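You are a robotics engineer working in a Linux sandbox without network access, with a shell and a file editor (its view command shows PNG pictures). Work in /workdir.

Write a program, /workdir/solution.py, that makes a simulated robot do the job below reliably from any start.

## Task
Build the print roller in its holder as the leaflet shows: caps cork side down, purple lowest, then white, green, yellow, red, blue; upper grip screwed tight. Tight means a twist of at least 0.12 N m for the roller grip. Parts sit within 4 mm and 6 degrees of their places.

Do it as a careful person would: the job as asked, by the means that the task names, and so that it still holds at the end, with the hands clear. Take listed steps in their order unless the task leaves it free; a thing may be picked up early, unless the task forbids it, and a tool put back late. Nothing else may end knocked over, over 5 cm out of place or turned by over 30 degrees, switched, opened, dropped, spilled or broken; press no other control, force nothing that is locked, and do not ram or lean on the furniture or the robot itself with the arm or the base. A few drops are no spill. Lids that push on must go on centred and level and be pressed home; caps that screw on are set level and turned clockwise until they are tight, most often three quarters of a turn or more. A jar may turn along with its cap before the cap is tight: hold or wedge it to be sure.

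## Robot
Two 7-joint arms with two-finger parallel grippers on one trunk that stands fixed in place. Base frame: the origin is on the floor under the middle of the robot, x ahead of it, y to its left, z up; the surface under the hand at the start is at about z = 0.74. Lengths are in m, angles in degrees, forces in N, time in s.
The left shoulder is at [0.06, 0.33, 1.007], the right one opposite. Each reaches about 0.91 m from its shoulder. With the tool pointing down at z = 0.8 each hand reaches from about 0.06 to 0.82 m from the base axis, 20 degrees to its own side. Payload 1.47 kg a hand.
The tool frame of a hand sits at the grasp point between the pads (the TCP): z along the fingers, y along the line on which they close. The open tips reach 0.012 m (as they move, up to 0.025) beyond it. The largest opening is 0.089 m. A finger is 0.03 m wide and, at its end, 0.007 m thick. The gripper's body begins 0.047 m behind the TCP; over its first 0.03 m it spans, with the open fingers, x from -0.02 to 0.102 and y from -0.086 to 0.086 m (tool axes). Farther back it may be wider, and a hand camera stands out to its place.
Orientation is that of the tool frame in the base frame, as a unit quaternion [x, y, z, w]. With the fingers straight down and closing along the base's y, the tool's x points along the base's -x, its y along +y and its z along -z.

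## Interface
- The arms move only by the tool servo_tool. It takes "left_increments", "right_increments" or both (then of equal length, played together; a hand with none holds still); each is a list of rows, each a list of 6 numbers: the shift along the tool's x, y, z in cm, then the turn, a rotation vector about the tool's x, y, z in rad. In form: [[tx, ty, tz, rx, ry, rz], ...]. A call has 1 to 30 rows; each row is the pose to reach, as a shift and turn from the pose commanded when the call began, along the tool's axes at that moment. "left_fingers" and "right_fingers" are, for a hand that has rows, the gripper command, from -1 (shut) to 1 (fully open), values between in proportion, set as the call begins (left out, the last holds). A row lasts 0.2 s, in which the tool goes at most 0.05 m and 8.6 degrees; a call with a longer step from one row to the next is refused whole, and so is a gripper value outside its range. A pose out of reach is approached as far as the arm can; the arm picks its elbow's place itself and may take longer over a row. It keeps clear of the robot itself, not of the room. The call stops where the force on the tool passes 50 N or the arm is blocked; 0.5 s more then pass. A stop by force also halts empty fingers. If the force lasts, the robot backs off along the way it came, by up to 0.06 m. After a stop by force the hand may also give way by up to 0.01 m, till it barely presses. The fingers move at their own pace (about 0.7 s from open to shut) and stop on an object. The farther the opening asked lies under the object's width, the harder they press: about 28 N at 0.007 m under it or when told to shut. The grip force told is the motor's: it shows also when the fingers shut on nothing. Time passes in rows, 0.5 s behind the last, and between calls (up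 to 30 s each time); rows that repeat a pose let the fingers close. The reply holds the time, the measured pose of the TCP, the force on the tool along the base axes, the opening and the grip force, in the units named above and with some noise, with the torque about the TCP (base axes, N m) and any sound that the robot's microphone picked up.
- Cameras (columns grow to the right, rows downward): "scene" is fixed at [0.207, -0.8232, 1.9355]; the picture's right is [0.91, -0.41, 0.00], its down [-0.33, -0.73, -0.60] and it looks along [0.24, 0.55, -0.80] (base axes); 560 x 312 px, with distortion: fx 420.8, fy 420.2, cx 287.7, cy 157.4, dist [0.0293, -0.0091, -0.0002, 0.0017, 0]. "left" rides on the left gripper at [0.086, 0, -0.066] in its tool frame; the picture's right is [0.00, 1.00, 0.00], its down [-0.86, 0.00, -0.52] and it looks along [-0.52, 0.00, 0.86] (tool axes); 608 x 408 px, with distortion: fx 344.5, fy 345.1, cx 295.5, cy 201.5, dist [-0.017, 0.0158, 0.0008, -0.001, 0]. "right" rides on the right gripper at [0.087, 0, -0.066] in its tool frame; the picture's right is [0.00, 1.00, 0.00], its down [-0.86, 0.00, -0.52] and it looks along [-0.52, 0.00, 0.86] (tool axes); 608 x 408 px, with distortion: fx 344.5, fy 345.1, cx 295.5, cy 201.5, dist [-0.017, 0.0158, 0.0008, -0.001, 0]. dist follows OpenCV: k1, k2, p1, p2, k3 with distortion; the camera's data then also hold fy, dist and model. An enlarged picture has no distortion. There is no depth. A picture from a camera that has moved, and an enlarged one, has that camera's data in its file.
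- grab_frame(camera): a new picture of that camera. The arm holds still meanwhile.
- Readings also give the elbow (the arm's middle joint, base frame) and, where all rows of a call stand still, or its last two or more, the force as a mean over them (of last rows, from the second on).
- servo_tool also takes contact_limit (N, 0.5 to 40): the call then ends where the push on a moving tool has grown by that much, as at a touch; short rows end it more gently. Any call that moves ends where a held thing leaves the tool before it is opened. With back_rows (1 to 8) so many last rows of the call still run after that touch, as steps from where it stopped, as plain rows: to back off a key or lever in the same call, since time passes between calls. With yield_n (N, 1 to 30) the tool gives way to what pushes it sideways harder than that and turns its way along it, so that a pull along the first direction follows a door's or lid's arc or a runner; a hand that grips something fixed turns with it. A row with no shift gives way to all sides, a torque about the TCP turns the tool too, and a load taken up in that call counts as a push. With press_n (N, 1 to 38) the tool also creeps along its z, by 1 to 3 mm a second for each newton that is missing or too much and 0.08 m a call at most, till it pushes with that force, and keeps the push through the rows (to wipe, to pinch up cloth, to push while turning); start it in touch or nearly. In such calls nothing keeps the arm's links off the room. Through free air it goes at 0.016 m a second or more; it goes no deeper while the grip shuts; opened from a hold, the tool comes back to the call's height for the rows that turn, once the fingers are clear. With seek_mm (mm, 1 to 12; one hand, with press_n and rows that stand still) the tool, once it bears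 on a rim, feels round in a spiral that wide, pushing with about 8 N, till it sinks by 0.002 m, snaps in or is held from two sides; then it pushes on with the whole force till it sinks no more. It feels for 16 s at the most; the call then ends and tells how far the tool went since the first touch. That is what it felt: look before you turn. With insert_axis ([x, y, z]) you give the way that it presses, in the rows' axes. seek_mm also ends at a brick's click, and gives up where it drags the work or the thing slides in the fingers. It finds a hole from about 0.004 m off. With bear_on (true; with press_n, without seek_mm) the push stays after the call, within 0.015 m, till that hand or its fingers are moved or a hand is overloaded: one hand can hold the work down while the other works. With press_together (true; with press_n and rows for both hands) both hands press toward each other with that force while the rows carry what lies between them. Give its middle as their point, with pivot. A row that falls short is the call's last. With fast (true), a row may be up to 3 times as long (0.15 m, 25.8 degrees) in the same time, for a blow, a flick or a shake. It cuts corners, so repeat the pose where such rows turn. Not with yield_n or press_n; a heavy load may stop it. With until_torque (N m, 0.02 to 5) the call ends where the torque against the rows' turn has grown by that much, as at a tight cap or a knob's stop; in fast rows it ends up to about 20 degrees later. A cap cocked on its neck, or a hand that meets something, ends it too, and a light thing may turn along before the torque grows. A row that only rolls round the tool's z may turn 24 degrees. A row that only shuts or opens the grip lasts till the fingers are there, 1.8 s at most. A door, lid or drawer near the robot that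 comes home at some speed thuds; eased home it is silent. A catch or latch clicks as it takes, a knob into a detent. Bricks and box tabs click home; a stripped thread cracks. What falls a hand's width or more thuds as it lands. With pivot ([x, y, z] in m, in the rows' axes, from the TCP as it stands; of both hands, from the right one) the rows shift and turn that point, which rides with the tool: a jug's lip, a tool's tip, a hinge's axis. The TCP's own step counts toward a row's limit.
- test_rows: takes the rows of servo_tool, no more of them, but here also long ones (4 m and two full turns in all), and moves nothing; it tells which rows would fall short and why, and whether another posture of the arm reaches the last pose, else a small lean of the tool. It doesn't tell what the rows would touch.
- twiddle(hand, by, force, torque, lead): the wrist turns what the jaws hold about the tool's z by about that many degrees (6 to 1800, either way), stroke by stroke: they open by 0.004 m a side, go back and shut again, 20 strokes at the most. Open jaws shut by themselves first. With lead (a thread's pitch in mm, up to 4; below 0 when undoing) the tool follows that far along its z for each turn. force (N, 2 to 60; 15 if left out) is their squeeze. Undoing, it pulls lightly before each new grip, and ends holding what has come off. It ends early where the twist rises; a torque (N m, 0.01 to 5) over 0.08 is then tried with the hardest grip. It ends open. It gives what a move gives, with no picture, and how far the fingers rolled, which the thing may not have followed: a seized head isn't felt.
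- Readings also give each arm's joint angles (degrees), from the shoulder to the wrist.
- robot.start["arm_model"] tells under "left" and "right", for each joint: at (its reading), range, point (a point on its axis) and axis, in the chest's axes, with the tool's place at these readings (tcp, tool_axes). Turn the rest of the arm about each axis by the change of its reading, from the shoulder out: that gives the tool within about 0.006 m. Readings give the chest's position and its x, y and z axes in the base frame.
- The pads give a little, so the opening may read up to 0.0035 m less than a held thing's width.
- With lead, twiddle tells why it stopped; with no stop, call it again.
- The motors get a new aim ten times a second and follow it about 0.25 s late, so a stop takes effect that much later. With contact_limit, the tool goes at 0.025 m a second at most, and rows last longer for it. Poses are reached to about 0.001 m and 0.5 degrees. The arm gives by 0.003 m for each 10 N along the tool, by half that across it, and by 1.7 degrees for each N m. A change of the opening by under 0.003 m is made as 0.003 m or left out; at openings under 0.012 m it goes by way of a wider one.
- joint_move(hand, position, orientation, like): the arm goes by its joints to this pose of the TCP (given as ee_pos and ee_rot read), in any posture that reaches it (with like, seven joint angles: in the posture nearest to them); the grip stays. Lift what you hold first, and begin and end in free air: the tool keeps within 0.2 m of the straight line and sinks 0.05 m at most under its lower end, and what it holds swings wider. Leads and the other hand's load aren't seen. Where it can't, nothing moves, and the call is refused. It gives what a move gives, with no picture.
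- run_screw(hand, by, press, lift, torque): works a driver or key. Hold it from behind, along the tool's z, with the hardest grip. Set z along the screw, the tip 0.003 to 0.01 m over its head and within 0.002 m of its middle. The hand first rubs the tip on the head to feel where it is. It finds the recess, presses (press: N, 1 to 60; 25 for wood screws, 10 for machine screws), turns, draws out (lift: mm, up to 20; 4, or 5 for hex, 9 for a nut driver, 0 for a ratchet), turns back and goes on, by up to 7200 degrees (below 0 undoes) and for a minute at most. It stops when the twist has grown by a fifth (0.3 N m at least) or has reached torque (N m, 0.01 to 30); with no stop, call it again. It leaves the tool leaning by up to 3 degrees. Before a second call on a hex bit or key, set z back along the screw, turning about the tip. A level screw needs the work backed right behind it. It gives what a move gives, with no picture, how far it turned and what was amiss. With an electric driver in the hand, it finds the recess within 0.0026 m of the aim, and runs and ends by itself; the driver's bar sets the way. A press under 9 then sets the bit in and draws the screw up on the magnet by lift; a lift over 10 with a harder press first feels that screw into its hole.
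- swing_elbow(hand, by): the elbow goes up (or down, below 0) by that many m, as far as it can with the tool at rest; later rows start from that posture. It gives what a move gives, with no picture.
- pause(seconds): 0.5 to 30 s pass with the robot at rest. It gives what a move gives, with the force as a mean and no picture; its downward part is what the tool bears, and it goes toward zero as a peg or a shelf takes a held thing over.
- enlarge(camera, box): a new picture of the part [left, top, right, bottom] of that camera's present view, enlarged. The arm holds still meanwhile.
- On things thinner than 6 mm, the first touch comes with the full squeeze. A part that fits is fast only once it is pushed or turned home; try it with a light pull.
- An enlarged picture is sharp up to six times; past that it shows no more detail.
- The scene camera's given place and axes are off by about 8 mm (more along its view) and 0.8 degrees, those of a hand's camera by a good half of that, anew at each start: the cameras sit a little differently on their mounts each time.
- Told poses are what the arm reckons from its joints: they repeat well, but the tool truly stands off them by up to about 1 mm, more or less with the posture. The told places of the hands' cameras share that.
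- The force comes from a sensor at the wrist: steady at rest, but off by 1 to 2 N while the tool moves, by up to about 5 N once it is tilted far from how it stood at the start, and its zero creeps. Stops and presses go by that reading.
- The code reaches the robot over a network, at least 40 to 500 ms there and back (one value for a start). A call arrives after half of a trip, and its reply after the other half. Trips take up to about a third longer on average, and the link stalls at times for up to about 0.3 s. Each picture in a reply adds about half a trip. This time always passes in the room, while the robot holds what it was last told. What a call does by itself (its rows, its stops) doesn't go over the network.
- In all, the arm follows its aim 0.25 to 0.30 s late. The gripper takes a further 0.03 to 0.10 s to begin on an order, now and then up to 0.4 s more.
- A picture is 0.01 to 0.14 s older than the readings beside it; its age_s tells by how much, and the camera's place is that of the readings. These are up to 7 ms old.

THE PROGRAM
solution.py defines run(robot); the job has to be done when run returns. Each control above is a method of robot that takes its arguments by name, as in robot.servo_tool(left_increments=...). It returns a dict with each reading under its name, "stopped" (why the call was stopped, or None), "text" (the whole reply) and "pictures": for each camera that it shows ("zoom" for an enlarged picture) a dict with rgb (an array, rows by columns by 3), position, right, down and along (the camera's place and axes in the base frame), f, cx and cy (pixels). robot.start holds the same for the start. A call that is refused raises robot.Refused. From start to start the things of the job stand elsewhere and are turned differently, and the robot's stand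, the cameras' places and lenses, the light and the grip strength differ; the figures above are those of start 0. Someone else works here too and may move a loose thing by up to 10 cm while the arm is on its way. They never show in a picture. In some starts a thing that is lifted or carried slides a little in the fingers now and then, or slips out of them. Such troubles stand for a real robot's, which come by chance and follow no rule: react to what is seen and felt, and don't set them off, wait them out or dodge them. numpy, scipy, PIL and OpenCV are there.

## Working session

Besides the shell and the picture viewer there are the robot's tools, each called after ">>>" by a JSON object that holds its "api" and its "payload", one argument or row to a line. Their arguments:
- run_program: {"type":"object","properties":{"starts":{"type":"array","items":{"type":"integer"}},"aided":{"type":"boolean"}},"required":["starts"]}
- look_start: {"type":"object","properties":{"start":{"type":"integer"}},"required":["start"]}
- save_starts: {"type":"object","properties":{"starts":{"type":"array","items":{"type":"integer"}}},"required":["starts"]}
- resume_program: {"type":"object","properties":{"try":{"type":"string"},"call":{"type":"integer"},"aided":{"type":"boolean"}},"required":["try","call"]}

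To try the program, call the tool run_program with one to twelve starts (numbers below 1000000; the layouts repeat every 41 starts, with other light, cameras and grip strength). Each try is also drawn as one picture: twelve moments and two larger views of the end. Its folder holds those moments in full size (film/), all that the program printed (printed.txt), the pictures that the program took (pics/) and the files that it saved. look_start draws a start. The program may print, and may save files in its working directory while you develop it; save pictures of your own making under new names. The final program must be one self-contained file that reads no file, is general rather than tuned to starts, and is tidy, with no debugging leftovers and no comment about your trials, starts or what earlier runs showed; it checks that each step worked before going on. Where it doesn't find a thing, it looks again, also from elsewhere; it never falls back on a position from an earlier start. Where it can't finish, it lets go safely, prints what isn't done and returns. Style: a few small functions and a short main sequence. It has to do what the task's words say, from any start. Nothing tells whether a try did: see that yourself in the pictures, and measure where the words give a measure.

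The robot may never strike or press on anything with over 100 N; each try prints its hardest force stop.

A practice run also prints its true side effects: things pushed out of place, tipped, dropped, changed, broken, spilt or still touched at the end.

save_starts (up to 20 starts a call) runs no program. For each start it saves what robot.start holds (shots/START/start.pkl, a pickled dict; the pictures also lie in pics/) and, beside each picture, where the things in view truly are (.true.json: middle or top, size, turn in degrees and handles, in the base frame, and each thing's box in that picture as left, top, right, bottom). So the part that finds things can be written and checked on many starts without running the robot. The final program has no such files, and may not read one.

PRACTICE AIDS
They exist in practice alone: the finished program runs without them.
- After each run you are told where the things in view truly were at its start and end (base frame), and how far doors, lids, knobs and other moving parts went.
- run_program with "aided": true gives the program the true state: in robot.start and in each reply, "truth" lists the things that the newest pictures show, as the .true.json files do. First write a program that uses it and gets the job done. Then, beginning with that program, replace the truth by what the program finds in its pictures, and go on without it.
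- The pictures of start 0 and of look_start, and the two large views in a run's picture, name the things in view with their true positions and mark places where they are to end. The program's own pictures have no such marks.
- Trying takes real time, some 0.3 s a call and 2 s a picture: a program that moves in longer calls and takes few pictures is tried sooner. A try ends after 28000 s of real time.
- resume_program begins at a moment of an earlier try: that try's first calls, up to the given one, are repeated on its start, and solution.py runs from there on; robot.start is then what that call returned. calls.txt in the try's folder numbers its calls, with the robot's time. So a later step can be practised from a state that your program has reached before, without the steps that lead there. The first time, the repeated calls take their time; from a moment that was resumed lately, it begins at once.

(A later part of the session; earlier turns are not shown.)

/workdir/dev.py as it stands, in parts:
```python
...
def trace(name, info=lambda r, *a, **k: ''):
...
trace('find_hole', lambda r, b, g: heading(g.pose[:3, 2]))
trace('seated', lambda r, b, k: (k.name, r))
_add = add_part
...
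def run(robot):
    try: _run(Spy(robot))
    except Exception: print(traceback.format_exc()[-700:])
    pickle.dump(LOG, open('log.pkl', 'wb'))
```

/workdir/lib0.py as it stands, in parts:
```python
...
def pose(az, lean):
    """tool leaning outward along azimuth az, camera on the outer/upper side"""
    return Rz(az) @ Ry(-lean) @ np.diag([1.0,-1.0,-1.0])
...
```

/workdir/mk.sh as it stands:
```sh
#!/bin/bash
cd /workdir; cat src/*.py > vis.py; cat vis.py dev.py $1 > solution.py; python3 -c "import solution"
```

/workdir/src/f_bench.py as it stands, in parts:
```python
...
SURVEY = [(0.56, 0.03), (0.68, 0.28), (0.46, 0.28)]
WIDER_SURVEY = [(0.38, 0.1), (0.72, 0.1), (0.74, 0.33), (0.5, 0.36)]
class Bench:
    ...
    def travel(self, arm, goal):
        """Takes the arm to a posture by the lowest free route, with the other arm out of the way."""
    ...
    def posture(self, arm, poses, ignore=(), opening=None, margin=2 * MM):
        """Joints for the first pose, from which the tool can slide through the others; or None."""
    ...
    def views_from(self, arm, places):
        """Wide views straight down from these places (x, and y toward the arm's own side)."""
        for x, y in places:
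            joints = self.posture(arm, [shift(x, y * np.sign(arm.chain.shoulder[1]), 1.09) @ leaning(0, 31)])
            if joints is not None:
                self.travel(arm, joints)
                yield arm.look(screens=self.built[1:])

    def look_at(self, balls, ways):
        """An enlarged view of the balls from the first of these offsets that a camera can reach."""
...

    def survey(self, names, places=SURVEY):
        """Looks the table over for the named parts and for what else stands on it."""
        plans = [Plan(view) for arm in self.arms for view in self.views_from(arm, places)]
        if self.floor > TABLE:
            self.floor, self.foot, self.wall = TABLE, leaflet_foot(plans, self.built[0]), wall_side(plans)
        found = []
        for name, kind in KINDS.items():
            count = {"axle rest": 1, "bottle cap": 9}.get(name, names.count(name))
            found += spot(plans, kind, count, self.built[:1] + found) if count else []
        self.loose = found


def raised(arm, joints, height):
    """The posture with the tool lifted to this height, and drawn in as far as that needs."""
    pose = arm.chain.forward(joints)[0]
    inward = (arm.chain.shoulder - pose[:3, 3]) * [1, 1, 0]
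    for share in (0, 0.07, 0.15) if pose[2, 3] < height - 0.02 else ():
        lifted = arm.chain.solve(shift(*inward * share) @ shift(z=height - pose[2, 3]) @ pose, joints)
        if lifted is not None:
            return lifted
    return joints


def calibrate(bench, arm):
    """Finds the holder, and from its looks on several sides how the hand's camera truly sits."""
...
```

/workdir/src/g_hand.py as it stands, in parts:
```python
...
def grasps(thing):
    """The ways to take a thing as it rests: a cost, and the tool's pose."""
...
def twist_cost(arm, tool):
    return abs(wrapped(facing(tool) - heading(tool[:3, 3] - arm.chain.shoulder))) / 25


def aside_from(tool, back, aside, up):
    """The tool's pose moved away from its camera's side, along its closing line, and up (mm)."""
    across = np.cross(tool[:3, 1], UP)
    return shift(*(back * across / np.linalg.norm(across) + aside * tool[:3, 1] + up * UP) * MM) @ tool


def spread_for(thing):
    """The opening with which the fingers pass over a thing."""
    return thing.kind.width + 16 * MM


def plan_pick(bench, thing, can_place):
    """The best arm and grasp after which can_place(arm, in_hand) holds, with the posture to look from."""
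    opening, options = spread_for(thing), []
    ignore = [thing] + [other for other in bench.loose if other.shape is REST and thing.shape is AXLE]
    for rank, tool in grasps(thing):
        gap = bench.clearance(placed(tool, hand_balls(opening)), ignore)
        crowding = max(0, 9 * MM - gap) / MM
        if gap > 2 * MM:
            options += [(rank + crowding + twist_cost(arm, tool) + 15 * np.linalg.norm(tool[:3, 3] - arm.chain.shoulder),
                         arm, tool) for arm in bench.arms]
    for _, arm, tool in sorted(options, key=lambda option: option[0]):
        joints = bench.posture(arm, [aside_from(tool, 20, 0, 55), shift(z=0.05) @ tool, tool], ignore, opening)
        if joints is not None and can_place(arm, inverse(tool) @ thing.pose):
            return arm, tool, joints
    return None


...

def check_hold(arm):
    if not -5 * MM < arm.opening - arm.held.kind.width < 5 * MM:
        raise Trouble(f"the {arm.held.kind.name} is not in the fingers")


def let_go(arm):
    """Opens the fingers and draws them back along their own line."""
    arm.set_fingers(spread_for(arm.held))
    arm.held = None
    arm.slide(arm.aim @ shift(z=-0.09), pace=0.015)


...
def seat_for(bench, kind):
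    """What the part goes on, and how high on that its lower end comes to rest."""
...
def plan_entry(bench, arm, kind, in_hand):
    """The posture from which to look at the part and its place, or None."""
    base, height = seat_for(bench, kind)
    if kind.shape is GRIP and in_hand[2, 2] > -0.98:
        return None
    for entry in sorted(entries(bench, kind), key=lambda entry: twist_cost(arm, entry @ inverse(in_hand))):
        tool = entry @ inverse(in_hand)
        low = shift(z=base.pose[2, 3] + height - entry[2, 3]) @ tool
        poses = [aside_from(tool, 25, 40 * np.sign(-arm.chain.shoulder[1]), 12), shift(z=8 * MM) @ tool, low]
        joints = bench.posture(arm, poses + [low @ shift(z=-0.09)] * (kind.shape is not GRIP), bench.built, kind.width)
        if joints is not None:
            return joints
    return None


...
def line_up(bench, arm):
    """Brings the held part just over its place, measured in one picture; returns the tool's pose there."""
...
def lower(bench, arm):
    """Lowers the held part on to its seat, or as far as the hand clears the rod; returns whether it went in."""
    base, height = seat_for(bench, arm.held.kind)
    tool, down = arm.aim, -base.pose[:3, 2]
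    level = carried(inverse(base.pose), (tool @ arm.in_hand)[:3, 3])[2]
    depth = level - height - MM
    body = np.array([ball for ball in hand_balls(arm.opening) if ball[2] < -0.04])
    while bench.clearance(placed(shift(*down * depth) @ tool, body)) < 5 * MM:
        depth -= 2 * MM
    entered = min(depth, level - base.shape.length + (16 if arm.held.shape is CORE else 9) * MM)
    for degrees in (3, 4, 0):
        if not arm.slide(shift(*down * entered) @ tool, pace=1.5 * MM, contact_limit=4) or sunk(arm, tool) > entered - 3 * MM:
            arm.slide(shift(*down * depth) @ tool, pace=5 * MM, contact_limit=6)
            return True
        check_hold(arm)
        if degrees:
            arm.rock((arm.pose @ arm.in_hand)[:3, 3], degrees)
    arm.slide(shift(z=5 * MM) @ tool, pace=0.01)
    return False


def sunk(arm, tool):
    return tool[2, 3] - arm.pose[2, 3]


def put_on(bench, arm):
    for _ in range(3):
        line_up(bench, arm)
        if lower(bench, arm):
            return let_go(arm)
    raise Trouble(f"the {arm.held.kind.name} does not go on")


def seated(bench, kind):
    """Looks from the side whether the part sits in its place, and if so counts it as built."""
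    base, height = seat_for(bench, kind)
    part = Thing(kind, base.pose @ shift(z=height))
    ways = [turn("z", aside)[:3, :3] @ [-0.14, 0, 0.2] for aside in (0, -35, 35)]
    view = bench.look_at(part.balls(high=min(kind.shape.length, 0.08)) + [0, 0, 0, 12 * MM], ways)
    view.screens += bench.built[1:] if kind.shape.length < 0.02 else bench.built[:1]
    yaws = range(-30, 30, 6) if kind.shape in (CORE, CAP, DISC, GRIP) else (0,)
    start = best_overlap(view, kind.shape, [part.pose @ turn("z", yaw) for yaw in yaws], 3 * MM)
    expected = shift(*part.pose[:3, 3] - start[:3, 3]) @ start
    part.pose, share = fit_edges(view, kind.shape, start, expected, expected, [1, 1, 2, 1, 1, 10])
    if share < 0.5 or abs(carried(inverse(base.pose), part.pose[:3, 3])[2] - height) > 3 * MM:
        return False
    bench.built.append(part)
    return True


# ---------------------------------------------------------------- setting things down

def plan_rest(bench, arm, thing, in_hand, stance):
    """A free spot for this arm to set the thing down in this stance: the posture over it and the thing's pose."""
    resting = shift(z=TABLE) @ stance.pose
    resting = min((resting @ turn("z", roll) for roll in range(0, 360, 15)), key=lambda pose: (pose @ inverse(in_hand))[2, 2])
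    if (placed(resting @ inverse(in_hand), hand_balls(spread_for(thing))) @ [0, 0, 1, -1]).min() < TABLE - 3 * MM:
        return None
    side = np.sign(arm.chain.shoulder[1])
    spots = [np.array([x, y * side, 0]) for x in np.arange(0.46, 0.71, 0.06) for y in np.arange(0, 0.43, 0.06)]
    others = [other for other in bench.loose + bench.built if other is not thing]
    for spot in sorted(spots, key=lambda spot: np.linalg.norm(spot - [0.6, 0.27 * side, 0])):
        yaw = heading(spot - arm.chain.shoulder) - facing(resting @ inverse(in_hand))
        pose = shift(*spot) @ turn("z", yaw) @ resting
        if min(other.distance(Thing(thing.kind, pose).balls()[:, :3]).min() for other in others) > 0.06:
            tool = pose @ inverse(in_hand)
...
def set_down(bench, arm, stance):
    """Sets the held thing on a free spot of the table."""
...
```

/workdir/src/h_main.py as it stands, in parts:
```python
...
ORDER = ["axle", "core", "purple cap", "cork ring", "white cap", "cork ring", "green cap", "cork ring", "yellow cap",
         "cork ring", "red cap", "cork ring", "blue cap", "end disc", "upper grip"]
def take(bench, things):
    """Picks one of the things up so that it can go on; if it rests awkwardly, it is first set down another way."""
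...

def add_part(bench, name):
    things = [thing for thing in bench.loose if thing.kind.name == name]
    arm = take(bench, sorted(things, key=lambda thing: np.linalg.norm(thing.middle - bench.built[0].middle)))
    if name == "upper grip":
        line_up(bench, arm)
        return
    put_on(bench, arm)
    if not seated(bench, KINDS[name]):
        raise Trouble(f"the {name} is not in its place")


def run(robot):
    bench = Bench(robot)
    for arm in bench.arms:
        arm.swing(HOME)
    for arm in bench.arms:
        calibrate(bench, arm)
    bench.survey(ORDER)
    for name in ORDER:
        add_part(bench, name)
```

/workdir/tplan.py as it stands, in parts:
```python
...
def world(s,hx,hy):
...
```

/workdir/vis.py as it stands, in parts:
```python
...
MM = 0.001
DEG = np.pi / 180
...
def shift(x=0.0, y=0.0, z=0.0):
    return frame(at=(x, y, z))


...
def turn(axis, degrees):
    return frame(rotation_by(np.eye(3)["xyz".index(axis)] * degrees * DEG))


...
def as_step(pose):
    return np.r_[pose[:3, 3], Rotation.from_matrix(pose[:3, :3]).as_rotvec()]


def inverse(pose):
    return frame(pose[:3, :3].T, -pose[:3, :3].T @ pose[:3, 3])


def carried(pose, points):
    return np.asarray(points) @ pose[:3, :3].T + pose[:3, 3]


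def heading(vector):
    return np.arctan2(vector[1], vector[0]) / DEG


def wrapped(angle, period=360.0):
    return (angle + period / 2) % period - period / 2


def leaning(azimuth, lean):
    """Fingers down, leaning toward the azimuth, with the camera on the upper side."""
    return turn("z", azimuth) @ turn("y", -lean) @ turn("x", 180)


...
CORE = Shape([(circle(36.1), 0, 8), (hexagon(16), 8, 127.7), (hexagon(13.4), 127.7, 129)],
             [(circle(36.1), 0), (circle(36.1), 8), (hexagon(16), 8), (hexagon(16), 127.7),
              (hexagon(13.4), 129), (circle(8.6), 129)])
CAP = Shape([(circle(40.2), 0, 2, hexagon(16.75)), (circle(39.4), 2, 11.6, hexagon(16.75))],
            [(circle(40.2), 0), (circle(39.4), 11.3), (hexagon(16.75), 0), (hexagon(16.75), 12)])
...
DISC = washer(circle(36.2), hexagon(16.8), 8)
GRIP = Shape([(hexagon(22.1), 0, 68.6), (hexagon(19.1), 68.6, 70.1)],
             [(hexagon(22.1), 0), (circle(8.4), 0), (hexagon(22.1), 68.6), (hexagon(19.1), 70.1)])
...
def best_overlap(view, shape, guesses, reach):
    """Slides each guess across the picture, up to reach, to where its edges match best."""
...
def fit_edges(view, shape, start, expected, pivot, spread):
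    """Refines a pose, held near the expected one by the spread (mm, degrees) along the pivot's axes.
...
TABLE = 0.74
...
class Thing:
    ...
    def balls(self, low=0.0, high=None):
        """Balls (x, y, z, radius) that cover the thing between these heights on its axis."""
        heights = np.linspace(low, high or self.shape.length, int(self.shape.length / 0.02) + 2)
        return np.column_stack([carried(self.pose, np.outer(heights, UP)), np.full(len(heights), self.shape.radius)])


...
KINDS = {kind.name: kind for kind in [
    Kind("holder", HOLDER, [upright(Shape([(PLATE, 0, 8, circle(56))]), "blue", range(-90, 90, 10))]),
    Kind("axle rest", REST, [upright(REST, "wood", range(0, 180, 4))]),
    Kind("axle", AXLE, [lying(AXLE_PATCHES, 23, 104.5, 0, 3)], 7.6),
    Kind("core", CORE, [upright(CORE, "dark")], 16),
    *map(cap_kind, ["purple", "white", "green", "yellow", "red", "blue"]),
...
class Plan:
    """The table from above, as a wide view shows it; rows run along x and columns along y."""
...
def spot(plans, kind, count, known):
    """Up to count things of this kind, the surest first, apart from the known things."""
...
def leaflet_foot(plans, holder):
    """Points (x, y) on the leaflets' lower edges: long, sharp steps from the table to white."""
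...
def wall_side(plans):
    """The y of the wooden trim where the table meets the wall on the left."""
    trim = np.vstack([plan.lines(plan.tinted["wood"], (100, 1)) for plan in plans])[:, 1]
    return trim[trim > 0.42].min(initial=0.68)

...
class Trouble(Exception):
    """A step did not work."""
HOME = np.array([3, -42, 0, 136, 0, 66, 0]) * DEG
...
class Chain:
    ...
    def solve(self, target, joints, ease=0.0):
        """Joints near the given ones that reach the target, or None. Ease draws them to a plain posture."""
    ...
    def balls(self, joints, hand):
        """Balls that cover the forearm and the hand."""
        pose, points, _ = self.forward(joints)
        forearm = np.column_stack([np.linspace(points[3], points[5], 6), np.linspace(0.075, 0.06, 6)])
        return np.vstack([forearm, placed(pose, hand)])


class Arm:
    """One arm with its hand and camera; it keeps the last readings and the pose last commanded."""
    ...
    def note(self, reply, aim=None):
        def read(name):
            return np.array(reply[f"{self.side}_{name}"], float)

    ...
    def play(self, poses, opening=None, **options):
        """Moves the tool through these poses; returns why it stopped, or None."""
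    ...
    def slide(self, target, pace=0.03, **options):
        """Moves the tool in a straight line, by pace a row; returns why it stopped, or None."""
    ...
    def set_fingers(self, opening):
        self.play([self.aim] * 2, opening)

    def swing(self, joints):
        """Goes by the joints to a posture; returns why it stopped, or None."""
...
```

>>> {"api": "resume_program", "payload": {
  "try": "018_start2",
  "call": 385,
  "aided": true
}}

```text
start 2: the program ran to its end; ended at 712 s after 12 calls; force stops 0; side effects: none; picture: runs/019_start2/film.png
truly, at the start (base frame, m): roller axle middle [0.695, 0.264, 0.763], turned -161.0 degrees; roller core middle [0.642, -0.072, 0.804], turned -36.0 degrees; violet print cap middle [0.788, -0.152, 0.746], turned -120.0 degrees; cork ring middle [0.685, 0.013, 0.744], turned 27.0 degrees; white print cap middle [0.897, 0.491, 0.746], turned 9.0 degrees; cork ring middle [0.438, 0.184, 0.744], turned -40.0 degrees; green print cap middle [0.661, -0.211, 0.746], turned -150.0 degrees; cork ring middle [0.555, -0.008, 0.744], turned -143.0 degrees; yellow print cap middle [0.77, 0.37, 0.746], turned 118.0 degrees; cork ring middle [0.443, 0.305, 0.744], turned 131.0 degrees; red print cap middle [0.487, 0.065, 0.746], turned -138.0 degrees; cork ring middle [0.739, -0.232, 0.744], turned 59.0 degrees; blue print cap middle [0.765, 0.051, 0.746], turned 28.0 degrees; end disc middle [0.625, 0.4, 0.744], turned -115.0 degrees; roller grip middle [0.762, 0.154, 0.751], turned -70.0 degrees; violet bottle cap middle [0.581, -0.484, 0.746], turned -21.0 degrees
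truly, at the end (base frame, m): roller axle middle [0.639, 0.105, 0.853], turned -33.0 degrees; roller core middle [0.639, 0.105, 0.882], turned 27.0 degrees; violet print cap middle [0.639, 0.105, 0.832], turned -93.0 degrees; white print cap middle [0.639, 0.106, 0.852], turned -34.0 degrees; green print cap middle [0.639, 0.106, 0.871], turned -153.0 degrees; yellow print cap middle [0.639, 0.106, 0.891], turned 87.0 degrees; red print cap middle [0.639, 0.106, 0.911], turned -153.0 degrees; blue print cap middle [0.639, 0.106, 0.931], turned 27.0 degrees; end disc middle [0.639, 0.106, 0.941], turned -153.0 degrees; roller grip middle [0.639, 0.105, 0.983], turned 46.0 degrees; axle rest middle [0.676, 0.257, 0.749], turned -71.0 degrees; roller leaflet middle [0.944, 0.124, 0.873], turned -90.0 degrees; white bottle cap middle [0.609, -0.419, 0.746], turned 77.0 degrees; violet bottle cap middle [0.581, -0.484, 0.746], turned -21.0 degrees
["left joints allow a turn about the tool's z of: [190.0, -180.0]"]
start dz 0.0 dxy [0. 0.] j7 3 open 22.0 F [ 0.  -0.5  0. ] M [0.07 0.01 0.01] None
stopped in row 10 (left hand): the force on the tool changed by as much as was asked; the commanded pose now lies on the row's line, as far along as the tool got
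down dz -7.3 dxy [-0.2 -0.7] j7 3 open 22.0 F [-0.3 -0.9  0.4] M [ 0.06 -0.06  0.01] None
[([0.639, 0.105, 0.987], -170.0)]
turn None dz -7.7 dxy [ 0.4 -1.1] j7 -43 open 22.0 F [-0.9 -1.2  5.7] M [-0.01  0.03  0.04] None
turn None dz -7.9 dxy [ 0.1 -0.8] j7 -89 open 22.0 F [-1.3 -1.   4.4] M [0.05 0.15 0.04] None
turn None dz -8.1 dxy [ 0.3 -0.8] j7 -135 open 22.0 F [-0.4 -1.   4.2] M [-0.01 -0.04  0.03] None
[([0.643, 0.104, 0.987], 46.0)]
twiddle dz -8.5 dxy [-0.5  0.6] j7 -135 open 32.8 F [-0.1 -1.   0.2] M [0.15 0.   0.01] None

[([0.639, 0.105, 0.986], 47.0)]
twiddle dz -9.2 dxy [-1.2  0.8] j7 -135 open 32.8 F [-0.1 -0.5  0.1] M [ 0.07 -0.01  0.02] None

[([0.639, 0.105, 0.984], 47.0)]
twiddle dz -10.1 dxy [-2.1  0.9] j7 -134 open 32.8 F [-0.1 -0.8 -0.1] M [ 0.12 -0.01  0.01] None

[([0.639, 0.105, 0.983], 46.0)]
time_s: 712.1
left_ee_pos: [0.6387, 0.1056, 0.9929]
left_ee_rot: [-0.139, 0.99, 0.003, 0.0]
left_ft_force: [-0.1, -0.8, -0.1]
left_mean force: [0.07, -0.91, 0.03]
left_moment: [0.12, -0.01, 0.01]
left_opening: 0.0328
left_gripper_force: 0.0
left_joint angles: [2.4, 33.1, 28.4, 70.7, -15.6, 79.9, -134.4]
left_elbow: [0.258, 0.2971, 1.2268]
right_ee_pos: [0.4054, -0.3119, 1.1076]
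right_ee_rot: [0.984, 0.027, 0.173, -0.006]
right_ft_force: [-0.4, 0.4, 0.3]
right_mean force: [-0.48, 0.3, 0.3]
right_moment: [-0.07, -0.05, -0.03]
right_opening: 0.0564
right_gripper_force: 0.1
right_joint angles: [2.9, -42.0, -0.1, 135.9, 0.2, 66.1, -0.3]
right_elbow: [-0.097, -0.3381, 1.26]
chest position: [0.0, 0.0001, 1.007]
chest axes: [[1.0, 0.0, 0.0], [0.0, 1.0, 0.0], [0.0, 0.0, 1.0]]
fingers rolled: 360.0
strokes: 3
```

```bash
cd /workdir && cat > x1.py <<'E'

np.set_printoptions(precision=3, suppress=True, linewidth=200)
def run(robot):
    a=Arm(robot,'left'); T=a.pose.copy()
    def show(n,r=None):
        print(n,'dz %.1f'%((a.pose[2,3]-T[2,3])*1000),'dxy',(a.pose-T)[:2,3]*1000,'j7 %.0f'%(a.joints[6]/DEG),'open %.1f'%(a.opening*1000),'F',a.force,'M',a.moment, r and r.get('stopped'))
    def truth():
        r=robot.grab_frame(camera='scene')
        print([ (t['centre'],t['yaw']) for t in r['truth'] if 'grip' in t['name'] or 'disc' in t['name']])
    a.slide(shift(z=-16*MM)@T,pace=1*MM,contact_limit=3); show('down')
    st=a.play([a.aim@turn('z',d) for d in range(20,121,20)],press_n=4,until_torque=0.2); show(f'turn {st}')
    truth()
    r=a.note(robot.twiddle(hand='left',by=1800,lead=1.25,torque=0.2)); show('twiddle',r)
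    print([l for l in r['text'].split('\n') if not l.startswith(('left_','right_','chest'))],[k for k in r if not k.startswith(('left_','right_','chest'))]); truth()
    a.set_fingers(.013); show('shut')
    for tq in (0.15,0.25,0.4,0.6,0.9):
        A=a.aim.copy()
        r=a.note(robot.servo_tool(left_increments=[[0,0,0,0,0,k*1.0*DEG] for k in range(1,31)],until_torque=tq)); show(f'tq {tq} turned {as_step(inverse(A)@a.pose)[5]/DEG:.1f}',r); print([l for l in r['text'].split('\n') if 'heard' in l])
        a.note(robot.pause(seconds=.5)); show(' rest')
        truth(); a.set_fingers(.03); a.set_fingers(.013)
E
cat vis.py x1.py > solution.py
```

```text
(no output)
```

>>> {"api": "resume_program", "payload": {
  "try": "018_start2",
  "call": 385,
  "aided": true
}}

```text
start 2: the program ran to its end; ended at 735 s after 31 calls; force stops 0; side effects: roll grip is still touched; picture: runs/020_start2/film.png
truly, at the start (base frame, m): roller axle middle [0.695, 0.264, 0.763], turned -161.0 degrees; roller core middle [0.642, -0.072, 0.804], turned -36.0 degrees; violet print cap middle [0.788, -0.152, 0.746], turned -120.0 degrees; cork ring middle [0.685, 0.013, 0.744], turned 27.0 degrees; white print cap middle [0.897, 0.491, 0.746], turned 9.0 degrees; cork ring middle [0.438, 0.184, 0.744], turned -40.0 degrees; green print cap middle [0.661, -0.211, 0.746], turned -150.0 degrees; cork ring middle [0.555, -0.008, 0.744], turned -143.0 degrees; yellow print cap middle [0.77, 0.37, 0.746], turned 118.0 degrees; cork ring middle [0.443, 0.305, 0.744], turned 131.0 degrees; red print cap middle [0.487, 0.065, 0.746], turned -138.0 degrees; cork ring middle [0.739, -0.232, 0.744], turned 59.0 degrees; blue print cap middle [0.765, 0.051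, 0.746], turned 28.0 degrees; end disc middle [0.625, 0.4, 0.744], turned -115.0 degrees; roller grip middle [0.762, 0.154, 0.751], turned -70.0 degrees; violet bottle cap middle [0.581, -0.484, 0.746], turned -21.0 degrees
truly, at the end (base frame, m): roller axle middle [0.64, 0.106, 0.853], turned -30.0 degrees; roller core middle [0.641, 0.107, 0.882], turned 30.0 degrees; violet print cap middle [0.64, 0.106, 0.832], turned -90.0 degrees; white print cap middle [0.641, 0.106, 0.852], turned -31.0 degrees; green print cap middle [0.641, 0.107, 0.872], turned -150.0 degrees; yellow print cap middle [0.641, 0.107, 0.891], turned 90.0 degrees; red print cap middle [0.642, 0.107, 0.911], turned -150.0 degrees; blue print cap middle [0.642, 0.107, 0.931], turned 30.0 degrees; end disc middle [0.642, 0.108, 0.941], turned -150.0 degrees; roller grip middle [0.642, 0.108, 0.983], turned -17.0 degrees; axle rest middle [0.676, 0.257, 0.749], turned -71.0 degrees; roller leaflet middle [0.944, 0.124, 0.873], turned -90.0 degrees; white bottle cap middle [0.609, -0.419, 0.746], turned 77.0 degrees; violet bottle cap middle [0.581, -0.484, 0.746], turned -21.0 degrees
down dz -7.3 dxy [-0.1 -0.8] j7 3 open 22.0 F [-0.1 -0.9  0.5] M [0.08 0.   0.01] None
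turn None dz -7.7 dxy [ 0.2 -1. ] j7 -112 open 22.0 F [-1.2 -0.9  3.6] M [-0.02  0.17  0.04] None
[([0.642, 0.105, 0.941], -152.0), ([0.643, 0.105, 0.987], 70.0)]
twiddle dz -10.8 dxy [0.3 0.8] j7 -159 open 32.8 F [ 0.  -0.8  0.1] M [0.11 0.   0.02] None
['time_s: 701.5', 'fingers rolled: 1130.0', 'strokes: 7'] ['stopped', 'text', 'time_s', 'fingers rolled', 'strokes', 'truth', 'pictures']
[([0.639, 0.105, 0.941], -151.0), ([0.639, 0.105, 0.983], 21.0)]
shut dz -10.7 dxy [0.3 0.7] j7 -159 open 22.0 F [-0.1 -1.1  0.2] M [ 0.08 -0.02  0.01] None
tq 0.15 turned 29.9 dz -10.8 dxy [0.1 0.4] j7 -175 open 22.0 F [-0.6 -1.7  0.2] M [-0.08  0.08  0.04] None
[]
 rest dz -10.8 dxy [0.1 0.4] j7 -175 open 22.0 F [-0.5 -1.8  0.1] M [-0.09  0.1   0.04] None
[([0.64, 0.107, 0.941], -153.0), ([0.639, 0.107, 0.983], -10.0)]
tq 0.25 turned 7.3 dz -10.9 dxy [-0.6  1. ] j7 -175 open 22.0 F [ 0.  -1.6  2. ] M [0.01 0.04 0.02] None
[]
 rest dz -10.9 dxy [-0.5  1.1] j7 -175 open 22.0 F [-0.3 -1.7  2.5] M [0.01 0.   0.02] None
[([0.64, 0.107, 0.941], -153.0), ([0.64, 0.107, 0.983], -17.0)]
tq 0.4 turned 0.4 dz -10.8 dxy [-1.3  1.9] j7 -175 open 22.0 F [-0.1 -1.8  2.8] M [-0.04 -0.01  0.03] None
[]
 rest dz -10.8 dxy [-1.3  1.9] j7 -175 open 22.0 F [-0.1 -1.8  3. ] M [-0.05  0.    0.03] None
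[([0.64, 0.107, 0.941], -153.0), ([0.64, 0.107, 0.983], -17.0)]
tq 0.6 turned 0.0 dz -12.3 dxy [-0.6  3.7] j7 -176 open 22.0 F [-0.6 -1.5  2.3] M [0.05 0.06 0.03] None
[]
 rest dz -12.3 dxy [-0.6  3.8] j7 -176 open 22.0 F [-0.6 -1.3  2.9] M [0.   0.06 0.03] None
[([0.641, 0.107, 0.941], -152.0), ([0.641, 0.108, 0.983], -17.0)]
tq 0.9 turned -0.2 dz -13.0 dxy [-1.   5.4] j7 -175 open 22.0 F [-0.3 -2.   2.5] M [-0.07  0.08  0.04] None
[]
 rest dz -13.0 dxy [-1.   5.5] j7 -175 open 22.0 F [-0.6 -2.1  2.7] M [-0.07  0.03  0.04] None
[([0.642, 0.108, 0.941], -151.0), ([0.641, 0.109, 0.983], -17.0)]
```

```bash
cd /workdir && tail -33 runs/020_start2/calls.txt | head -6; cat > x1.py <<'E'

np.set_printoptions(precision=3, suppress=True, linewidth=200)
def run(robot):
    a=Arm(robot,'left'); T=a.pose.copy()
    def show(n,r=None):
        print(n,'dz %.1f'%((a.pose[2,3]-T[2,3])*1000),'dxy',(a.pose-T)[:2,3]*1000,'j7 %.0f'%(a.joints[6]/DEG),'open %.1f'%(a.opening*1000),'F',a.force,'M',a.moment, r and r.get('stopped'))
    def truth():
        r=robot.grab_frame(camera='scene')
        print([ (t['centre'],t['yaw']) for t in r['truth'] if 'grip' in t['name'] or 'disc' in t['name']])
    show('start')
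    a.play([a.aim@turn('z',-d) for d in range(20,181,20)]); show('back')
    for k in range(3):
        r=a.note(robot.twiddle(hand='left',by=720,lead=1.25,torque=0.2)); show('twiddle',r)
        print([l for l in r['text'].split('\n') if not l.startswith(('left_','right_','chest'))]); truth()
        if r['stopped'] or r['fingers rolled']<600: break
    a.set_fingers(.013); show('shut')
    for tq in (0.15,0.25,0.4,0.6,0.9):
        A=a.aim.copy()
        r=a.note(robot.servo_tool(left_increments=[[0,0,0,0,0,k*1.0*DEG] for k in range(1,31)],until_torque=tq)); show(f'tq {tq} turned {as_step(inverse(A)@a.pose)[5]/DEG:.1f}',r); print([l for l in r['text'].split('\n') if 'heard' in l])
        a.note(robot.pause(seconds=.5)); show(' rest')
        truth(); a.set_fingers(.03); a.set_fingers(.013)
E
cat vis.py x1.py > solution.py
```

```text
384 624.7 s servo_tool
385 625.9 s servo_tool
386 629.1 s servo_tool
387 630.9 s servo_tool
388 631.0 s grab_frame
389 701.5 s twiddle
```

>>> {"api": "resume_program", "payload": {
  "try": "020_start2",
  "call": 390,
  "aided": true
}}

```text
start 2: the program ran to its end; ended at 769 s after 29 calls; force stops 0; side effects: roll grip is still touched; picture: runs/021_start2/film.png
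truly, at the start (base frame, m): roller axle middle [0.695, 0.264, 0.763], turned -161.0 degrees; roller core middle [0.642, -0.072, 0.804], turned -36.0 degrees; violet print cap middle [0.788, -0.152, 0.746], turned -120.0 degrees; cork ring middle [0.685, 0.013, 0.744], turned 27.0 degrees; white print cap middle [0.897, 0.491, 0.746], turned 9.0 degrees; cork ring middle [0.438, 0.184, 0.744], turned -40.0 degrees; green print cap middle [0.661, -0.211, 0.746], turned -150.0 degrees; cork ring middle [0.555, -0.008, 0.744], turned -143.0 degrees; yellow print cap middle [0.77, 0.37, 0.746], turned 118.0 degrees; cork ring middle [0.443, 0.305, 0.744], turned 131.0 degrees; red print cap middle [0.487, 0.065, 0.746], turned -138.0 degrees; cork ring middle [0.739, -0.232, 0.744], turned 59.0 degrees; blue print cap middle [0.765, 0.051, 0.746], turned 28.0 degrees; end disc middle [0.625, 0.4, 0.744], turned -115.0 degrees; roller grip middle [0.762, 0.154, 0.751], turned -70.0 degrees; violet bottle cap middle [0.581, -0.484, 0.746], turned -21.0 degrees
truly, at the end (base frame, m): roller axle middle [0.639, 0.105, 0.853], turned -33.0 degrees; roller core middle [0.64, 0.105, 0.882], turned 31.0 degrees; violet print cap middle [0.639, 0.105, 0.832], turned -89.0 degrees; white print cap middle [0.64, 0.105, 0.852], turned -30.0 degrees; green print cap middle [0.639, 0.105, 0.872], turned -149.0 degrees; yellow print cap middle [0.64, 0.105, 0.891], turned 91.0 degrees; red print cap middle [0.64, 0.105, 0.911], turned -149.0 degrees; blue print cap middle [0.64, 0.105, 0.931], turned 31.0 degrees; end disc middle [0.64, 0.105, 0.941], turned -149.0 degrees; roller grip middle [0.64, 0.105, 0.982], turned -173.0 degrees; axle rest middle [0.676, 0.257, 0.749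], turned -71.0 degrees; roller leaflet middle [0.944, 0.124, 0.873], turned -90.0 degrees; white bottle cap middle [0.609, -0.419, 0.746], turned 77.0 degrees; violet bottle cap middle [0.581, -0.484, 0.746], turned -21.0 degrees
start dz 0.0 dxy [0. 0.] j7 -159 open 32.8 F [-0.2 -0.7  0.1] M [ 0.1  -0.02  0.01] None
back dz 0.3 dxy [-0.8 -0.4] j7 12 open 32.8 F [-0.1 -0.6  0.1] M [ 0.08 -0.01  0.  ] None
twiddle dz 0.0 dxy [-1.  -0.7] j7 -3 open 33.2 F [ 0.1 -0.8  0.4] M [0.12 0.02 0.01] the twist at the wrist rose to the torque asked for
['time_s: 728.6', 'fingers rolled: 183.0', 'strokes: 4', 'stopped: the twist at the wrist rose to the torque asked for']
[([0.64, 0.105, 0.941], -150.0), ([0.639, 0.105, 0.982], -173.0)]
shut dz 0.0 dxy [-1.  -0.8] j7 -3 open 22.4 F [-0.1 -1.2  0.4] M [0.1  0.01 0.05] None
tq 0.15 turned 0.5 dz -0.2 dxy [-1.  -0.9] j7 -3 open 22.4 F [ 0.1 -1.4  0.3] M [0.14 0.04 0.12] stopped in row 3 (left hand): the torque grew by the amount asked; the commanded pose is now the measured one
[]
 rest dz -0.2 dxy [-1.  -0.8] j7 -3 open 22.4 F [-0.1 -1.3  0.5] M [0.13 0.01 0.14] None
[([0.64, 0.105, 0.941], -150.0), ([0.639, 0.105, 0.982], -174.0)]
tq 0.25 turned 0.7 dz -0.2 dxy [-1. -1.] j7 -4 open 22.4 F [-0.3 -1.2  0.3] M [ 0.13 -0.03  0.17] stopped in row 3 (left hand): the torque grew by the amount asked; the commanded pose is now the measured one
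[]
 rest dz -0.2 dxy [-1.  -0.9] j7 -4 open 22.4 F [-0.3 -1.2  0. ] M [ 0.12 -0.02  0.21] None
[([0.64, 0.105, 0.941], -150.0), ([0.639, 0.105, 0.982], -174.0)]
tq 0.4 turned 5.4 dz -0.1 dxy [-1.1 -1.3] j7 -9 open 22.8 F [-0.1 -1.   0.1] M [ 0.02 -0.07  0.36] stopped in row 8 (left hand): the torque grew by the amount asked; the commanded pose is now the measured one
[]
 rest dz -0.1 dxy [-1.1 -1.4] j7 -9 open 22.8 F [ 0.2 -0.5  0.4] M [0.2  0.11 0.36] None
[([0.64, 0.105, 0.941], -153.0), ([0.639, 0.105, 0.982], -177.0)]
tq 0.6 turned 30.2 dz -0.1 dxy [-1.4 -1.4] j7 -38 open 25.2 F [-0.9 -2.4  0.4] M [ 0.06 -0.03  0.19] None
[]
 rest dz -0.1 dxy [-1.5 -1.5] j7 -37 open 25.2 F [-0.6 -1.5  0.2] M [0.11 0.01 0.19] None
[([0.64, 0.105, 0.941], -151.0), ([0.639, 0.105, 0.982], -175.0)]
tq 0.9 turned 29.6 dz 0.0 dxy [-1.9 -1.7] j7 -66 open 22.8 F [-3.4 -2.3  0.4] M [ 0.04 -0.01  0.55] None
[]
 rest dz 0.0 dxy [-1.9 -1.7] j7 -66 open 22.8 F [-3.4 -2.   0.4] M [0.09 0.02 0.51] None
[([0.64, 0.105, 0.941], -154.0), ([0.64, 0.105, 0.982], -177.0)]
```

```bash
cd /workdir && python3 - <<'E'
p='src/g_hand.py'; s=open(p).read()

s=s.replace('''def check_hold(arm):
    if not -5 * MM < arm.opening - arm.held.kind.width < 5 * MM:
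        raise Trouble(f"the {arm.held.kind.name} is not in the fingers")


def let_go(arm):
    """Opens the fingers and draws them back along their own line."""
    arm.set_fingers(spread_for(arm.held))
    arm.held = None
    arm.slide(arm.aim @ shift(z=-0.09), pace=0.015)
''','''def holds(arm):
    return arm.held is not None and abs(arm.opening - arm.held.kind.width) < 5 * MM


def check_hold(arm):
    if not holds(arm):
        raise Trouble(f"the {arm.held.kind.name} is not in the fingers")


def way_out(tool):
    """Where the open hand draws back to: along the fingers or, from high over the roller, up and aside."""
    return tool @ (shift(-0.05, 0, -0.03) if tool[2, 2] < -0.98 and tool[2, 3] > 0.97 else shift(z=-0.09))


def let_go(arm, opening):
    arm.set_fingers(opening)
    arm.held = None
    arm.slide(way_out(arm.aim), pace=0.015)
''')
s=s.replace('''        joints = bench.posture(arm, poses + [low @ shift(z=-0.09)] * (kind.shape is not GRIP), bench.built, kind.width)
''','''        joints = bench.posture(arm, poses + [way_out(low)], bench.built, kind.width)
''')
s=s.replace('''    entered = min(depth, level - base.shape.length + (16 if arm.held.shape is CORE else 9) * MM)
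''','''    entered = min(depth, level - base.shape.length + {CORE: 16, GRIP: 5.5}.get(arm.held.shape, 9) * MM)
''')
a=s.index("def put_on"); b=s.index("# ---------------------------------------------------------------- setting things down")
s=s[:a]+'''def put_on(bench, arm):
    """Puts the held part in its place; the upper grip gets its first turns on the thread."""
    for _ in range(3):
        line_up(bench, arm)
        if lower(bench, arm):
            if arm.held.shape is GRIP:
                arm.play([arm.aim @ turn("z", angle) for angle in range(20, 101, 20)], press_n=4, until_torque=TWIST)
                screw(arm, 360)
            return let_go(arm, spread_for(arm.held))
    raise Trouble(f"the {arm.held.kind.name} does not go on")


def rise_of(bench, part, base, height):
    """Looks at a part from the side; returns how far it stands above its seat, or None if it is not there."""
    ways = [turn("z", aside)[:3, :3] @ [-0.14, 0, 0.2] for aside in (0, -35, 35)]
    view = bench.look_at(part.balls(high=min(part.shape.length, 0.08)) + [0, 0, 0, 12 * MM], ways)
    view.screens += bench.built[1:-1] if part.shape.length < 0.02 else bench.built[:1]
    yaws = range(-30, 30, 6) if part.shape in (CORE, CAP, DISC, GRIP) else (0,)
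    start = best_overlap(view, part.shape, [part.pose @ turn("z", yaw) for yaw in yaws], 4 * MM)
    expected = shift(*part.pose[:3, 3] - start[:3, 3]) @ start
    part.pose, share = fit_edges(view, part.shape, start, expected, expected, [1, 1, 2, 1, 1, 10])
    return carried(inverse(base.pose), part.pose[:3, 3])[2] - height if share > 0.5 else None


def seated(bench, kind):
    """Whether the next part sits in its place; if so, it counts as built."""
    base, height = seat_for(bench, kind)
    bench.built.append(Thing(kind, base.pose @ shift(z=height + 3 * MM * (kind.shape is GRIP))))
    rise = None
    try:
        rise = rise_of(bench, bench.built[-1], base, height)
    finally:
        if rise is None or abs(rise) > (7 if kind.shape is GRIP else 3) * MM:
            rise, _ = None, bench.built.pop()
    return rise is not None


# ---------------------------------------------------------------- the thread

PITCH = 1.25  # mm a turn
TWIST = 0.22  # N m; 0.12 counts as tight


def screw(arm, degrees):
    """Turns the upper grip clockwise stroke by stroke, and the open hand back; returns whether the twist rose."""
    start = arm.aim
    reply = arm.note(arm.robot.twiddle(hand=arm.side, by=degrees, lead=PITCH, torque=TWIST))
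    back = wrapped(heading(arm.pose[:3, 0]) - heading(start[:3, 0]), 60)
    wound = -(arm.joints[6] - arm.chain.solve(start, np.r_[arm.joints[:6], 0])[6]) / DEG
    arm.play([shift(z=-sunk(arm, start)) @ start @ turn("z", angle) for angle in np.linspace(wound, -back, 20)[1:]])
    return "twist" in (reply["stopped"] or "")


def tighten(bench):
    """Takes the upper grip from above, screws it home, and measures the twist that it bears."""
    grip = bench.built[-1]
    ways = sorted(itertools.product(bench.arms, (tool for _, tool in grasps(grip))), key=lambda way: effort(*way))
    plans = ((arm, tool, bench.posture(arm, [way_out(tool), tool], bench.built)) for arm, tool in ways)
    arm, tool, joints = next((plan for plan in plans if plan[2] is not None), (None, None, None))
    if arm is None:
        raise Trouble("the hands have no way to the upper grip")
    arm.set_fingers(0.07)
    bench.travel(arm, joints)
    arm.slide(tool, pace=5 * MM, contact_limit=4)
    any(screw(arm, 720) for _ in range(4))
    arm.set_fingers(grip.kind.width - 9 * MM)
    arm.play([arm.aim @ turn("z", angle) for angle in range(1, 21)], until_torque=TWIST)
    twist = arm.note(arm.robot.pause(seconds=0.5))[f"{arm.side}_moment"][2]
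    print("twist", twist)
    let_go(arm, 0.07)
    rise = rise_of(bench, grip, *seat_for(bench, grip.kind))
    if twist < 0.14 or rise is None or rise > 2.5 * MM:
        raise Trouble("the upper grip is not screwed tight")


'''+s[b:]
s=s.replace('''def aside_from(''','''def effort(arm, tool):
    return twist_cost(arm, tool) + 15 * np.linalg.norm(tool[:3, 3] - arm.chain.shoulder)


def aside_from(''')
s=s.replace('''            options += [(rank + crowding + twist_cost(arm, tool) + 15 * np.linalg.norm(tool[:3, 3] - arm.chain.shoulder),
                         arm, tool) for arm in bench.arms]
''','''            options += [(rank + crowding + effort(arm, tool), arm, tool) for arm in bench.arms]
''')
s=s.replace('''    let_go(arm)
    thing.pose = place[1]''','''    let_go(arm, spread_for(thing))
    thing.pose = place[1]''')
open(p,'w').write(s)

p='src/h_main.py'; s=open(p).read()
a=s.index("def add_part")
s=s[:a]+'''def add_part(bench, name):
    things = [thing for thing in bench.loose if thing.kind.name == name]
    if not things:
        raise Trouble(f"the {name} is not in sight")
    put_on(bench, take(bench, sorted(things, key=lambda thing: np.linalg.norm(thing.middle - bench.built[0].middle))))
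    if not seated(bench, KINDS[name]):
        raise Trouble(f"the {name} is not in its place")


def missing(bench):
    return ORDER[len(bench.built[1:]):]


def free_hands(bench):
    """Sets down what a hand still holds, and opens the fingers."""
    for arm in bench.arms:
        arm.note(arm.robot.pause(seconds=1))
        if holds(arm):
            stances = [stance for stance in arm.held.kind.stances if plan_rest(bench, arm, arm.held, arm.in_hand, stance)]
            set_down(bench, arm, (stances or arm.held.kind.stances)[0])
        arm.held = None
        arm.set_fingers(0.06)


def take_stock(bench):
    """Finds out afresh what is built and where the other parts are."""
    free_hands(bench)
    if bench.floor > TABLE:
        for arm in bench.arms:
            arm.swing(HOME)
        for arm in bench.arms:
            calibrate(bench, arm)
    elif missing(bench):
        seated(bench, KINDS[missing(bench)[0]])
    if missing(bench):
        bench.survey(missing(bench))


def run(robot):
    bench, undone = Bench(robot), None
    for _ in range(12):
        try:
            take_stock(bench)
            for name in missing(bench):
                add_part(bench, name)
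            tighten(bench)
            undone = None
            break
        except (Trouble, robot.Refused) as trouble:
            print(f"Setback: {trouble}.")
            undone = [f"putting the {name} on" for name in missing(bench)] + ["tightening the upper grip"]
    try:
        free_hands(bench)
        for arm in bench.arms:
            bench.travel(arm, HOME)
    except (Trouble, robot.Refused) as trouble:
        print(f"The arms stay where they are: {trouble}.")
    print("Not done: " + ", ".join(undone) + "." if undone else "The roller is built and its upper grip is tight.")
'''
open(p,'w').write(s)

p='src/f_bench.py'; s=open(p).read()
a=s.index("    def survey("); b=s.index("def raised")
s=s[:a]+'''    def survey(self, names):
        """Looks the table over for the named parts and for what else stands on it; if parts lack, from more places."""
        plans = []
        for places in (SURVEY, WIDER_SURVEY):
            plans += [Plan(view) for arm in self.arms for view in self.views_from(arm, places)]
            if self.floor > TABLE:
                self.floor, self.foot, self.wall = TABLE, leaflet_foot(plans, self.built[0]), wall_side(plans)
            self.loose = []
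            for name, kind in KINDS.items():
                count = {"axle rest": 1, "bottle cap": 9}.get(name, names.count(name))
                self.loose += spot(plans, kind, count, self.built[:1] + self.loose) if count else []
            if sum(thing.kind.name in names for thing in self.loose) == len(names):
                break


'''+s[b:]
open(p,'w').write(s)
E
grep -n "def screw" -A9 src/g_hand.py
```

```text
266:def screw(arm, degrees):
267-    """Turns the upper grip clockwise stroke by stroke, and the open hand back; returns whether the twist rose."""
268-    start = arm.aim
269-    reply = arm.note(arm.robot.twiddle(hand=arm.side, by=degrees, lead=PITCH, torque=TWIST))
270-    back = wrapped(heading(arm.pose[:3, 0]) - heading(start[:3, 0]), 60)
271-    wound = -(arm.joints[6] - arm.chain.solve(start, np.r_[arm.joints[:6], 0])[6]) / DEG
272-    arm.play([shift(z=-sunk(arm, start)) @ start @ turn("z", angle) for angle in np.linspace(wound, -back, 20)[1:]])
273-    return "twist" in (reply["stopped"] or "")
274-
275-
```

```bash
cd /workdir && python3 - <<'E'
p='src/g_hand.py'; s=open(p).read()
a=s.index("def seated"); b=s.index("# ---------------------------------------------------------------- setting things down")
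s=s[:a]+'''def seated(bench, kind):
    """Whether the next part sits in its place; if so, it counts as built."""
    base, height = seat_for(bench, kind)
    thread = 3 * MM if kind.shape is GRIP else 0
    part = Thing(kind, base.pose @ shift(z=height + thread))
    bench.loose.append(part)
    rise = rise_of(bench, part, base, height)
    if rise is None or abs(rise - thread) > 3 * MM + thread / 2:
        return False
    bench.built.append(bench.loose.pop())
    return True


# ---------------------------------------------------------------- the thread

PITCH = 1.25  # mm a turn
TWIST = 0.22  # N m; from 0.12 on the grip counts as tight


def screw(arm, degrees):
    """Turns the upper grip clockwise stroke by stroke, and the open hand back; returns whether the twist rose."""
    axis = arm.aim[:2, 3]
    reply = arm.note(arm.robot.twiddle(hand=arm.side, by=degrees, lead=PITCH, torque=TWIST))
    centred = shift(*axis, arm.pose[2, 3]) @ leaning(heading(arm.pose[:3, 0]), 0)
    back = -60 * round(arm.joints[6] / DEG / 60) * np.sign(arm.chain.axes[6] @ arm.chain.tool[:3, 2])
    arm.play([centred @ turn("z", angle) for angle in np.linspace(0, back, int(abs(back) / 7) + 2)])
    return "twist" in (reply["stopped"] or "")


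def tighten(bench):
    """Takes the upper grip from above, screws it home, and measures the twist that it bears."""
    grip = bench.built[-1]
    for arm, tool in sorted(((arm, tool) for arm in bench.arms for _, tool in grasps(grip)), key=lambda way: effort(*way)):
        joints = bench.posture(arm, [way_out(tool), tool], bench.built)
        if joints is not None:
            break
    else:
        raise Trouble("the hands have no way to the upper grip")
    arm.set_fingers(0.07)
    bench.travel(arm, joints)
    if arm.slide(tool, pace=5 * MM, contact_limit=4):
        raise Trouble("the fingers touched the upper grip too soon")
    any(screw(arm, 720) for _ in range(4))
    unloaded = arm.moment[2]
    arm.set_fingers(grip.kind.width - 9 * MM)
    arm.play([arm.aim @ turn("z", angle) for angle in range(1, 21)], until_torque=TWIST)
    arm.note(arm.robot.pause(seconds=0.5))
    twist = arm.moment[2] - unloaded
    let_go(arm, 0.07)
    rise = rise_of(bench, grip, *seat_for(bench, grip.kind))
    print(f"The upper grip bears a twist of {twist:.2f} N m.")
    if twist < 0.14 or rise is None or rise > 2.5 * MM:
        raise Trouble("the upper grip is not screwed tight")


'''+s[b:]
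s=s.replace("view.screens += bench.built[1:-1] if","view.screens += bench.built[1:] if")
open(p,'w').write(s)
p='dev.py'; s=open(p).read()
s=s.replace("trace('seated', lambda r, b, k: (k.name, r))","""trace('rise_of', lambda r, b, p, *a: (p.kind.name, r and round(r * 1000, 1)))
trace('screw', lambda r, a, d: (r, a.pose[:3, 3] * 1000, a.joints[6] / DEG))
trace('tighten')""")
s=s.replace("    except Exception: print(traceback.format_exc()[-700:])","    except Exception: print(traceback.format_exc()[-900:])")
open(p,'w').write(s)
E
./mk.sh; python3 - <<'E'
import sys; sys.path.insert(0,'/workdir')
from tplan import *
b=world(2,.639,.105)
print([a.chain.axes[6]@a.chain.tool[:3,2] for a in b.arms])
E
```

```text
[np.float64(-1.0000007449997224), np.float64(1.000000064999998)]
```

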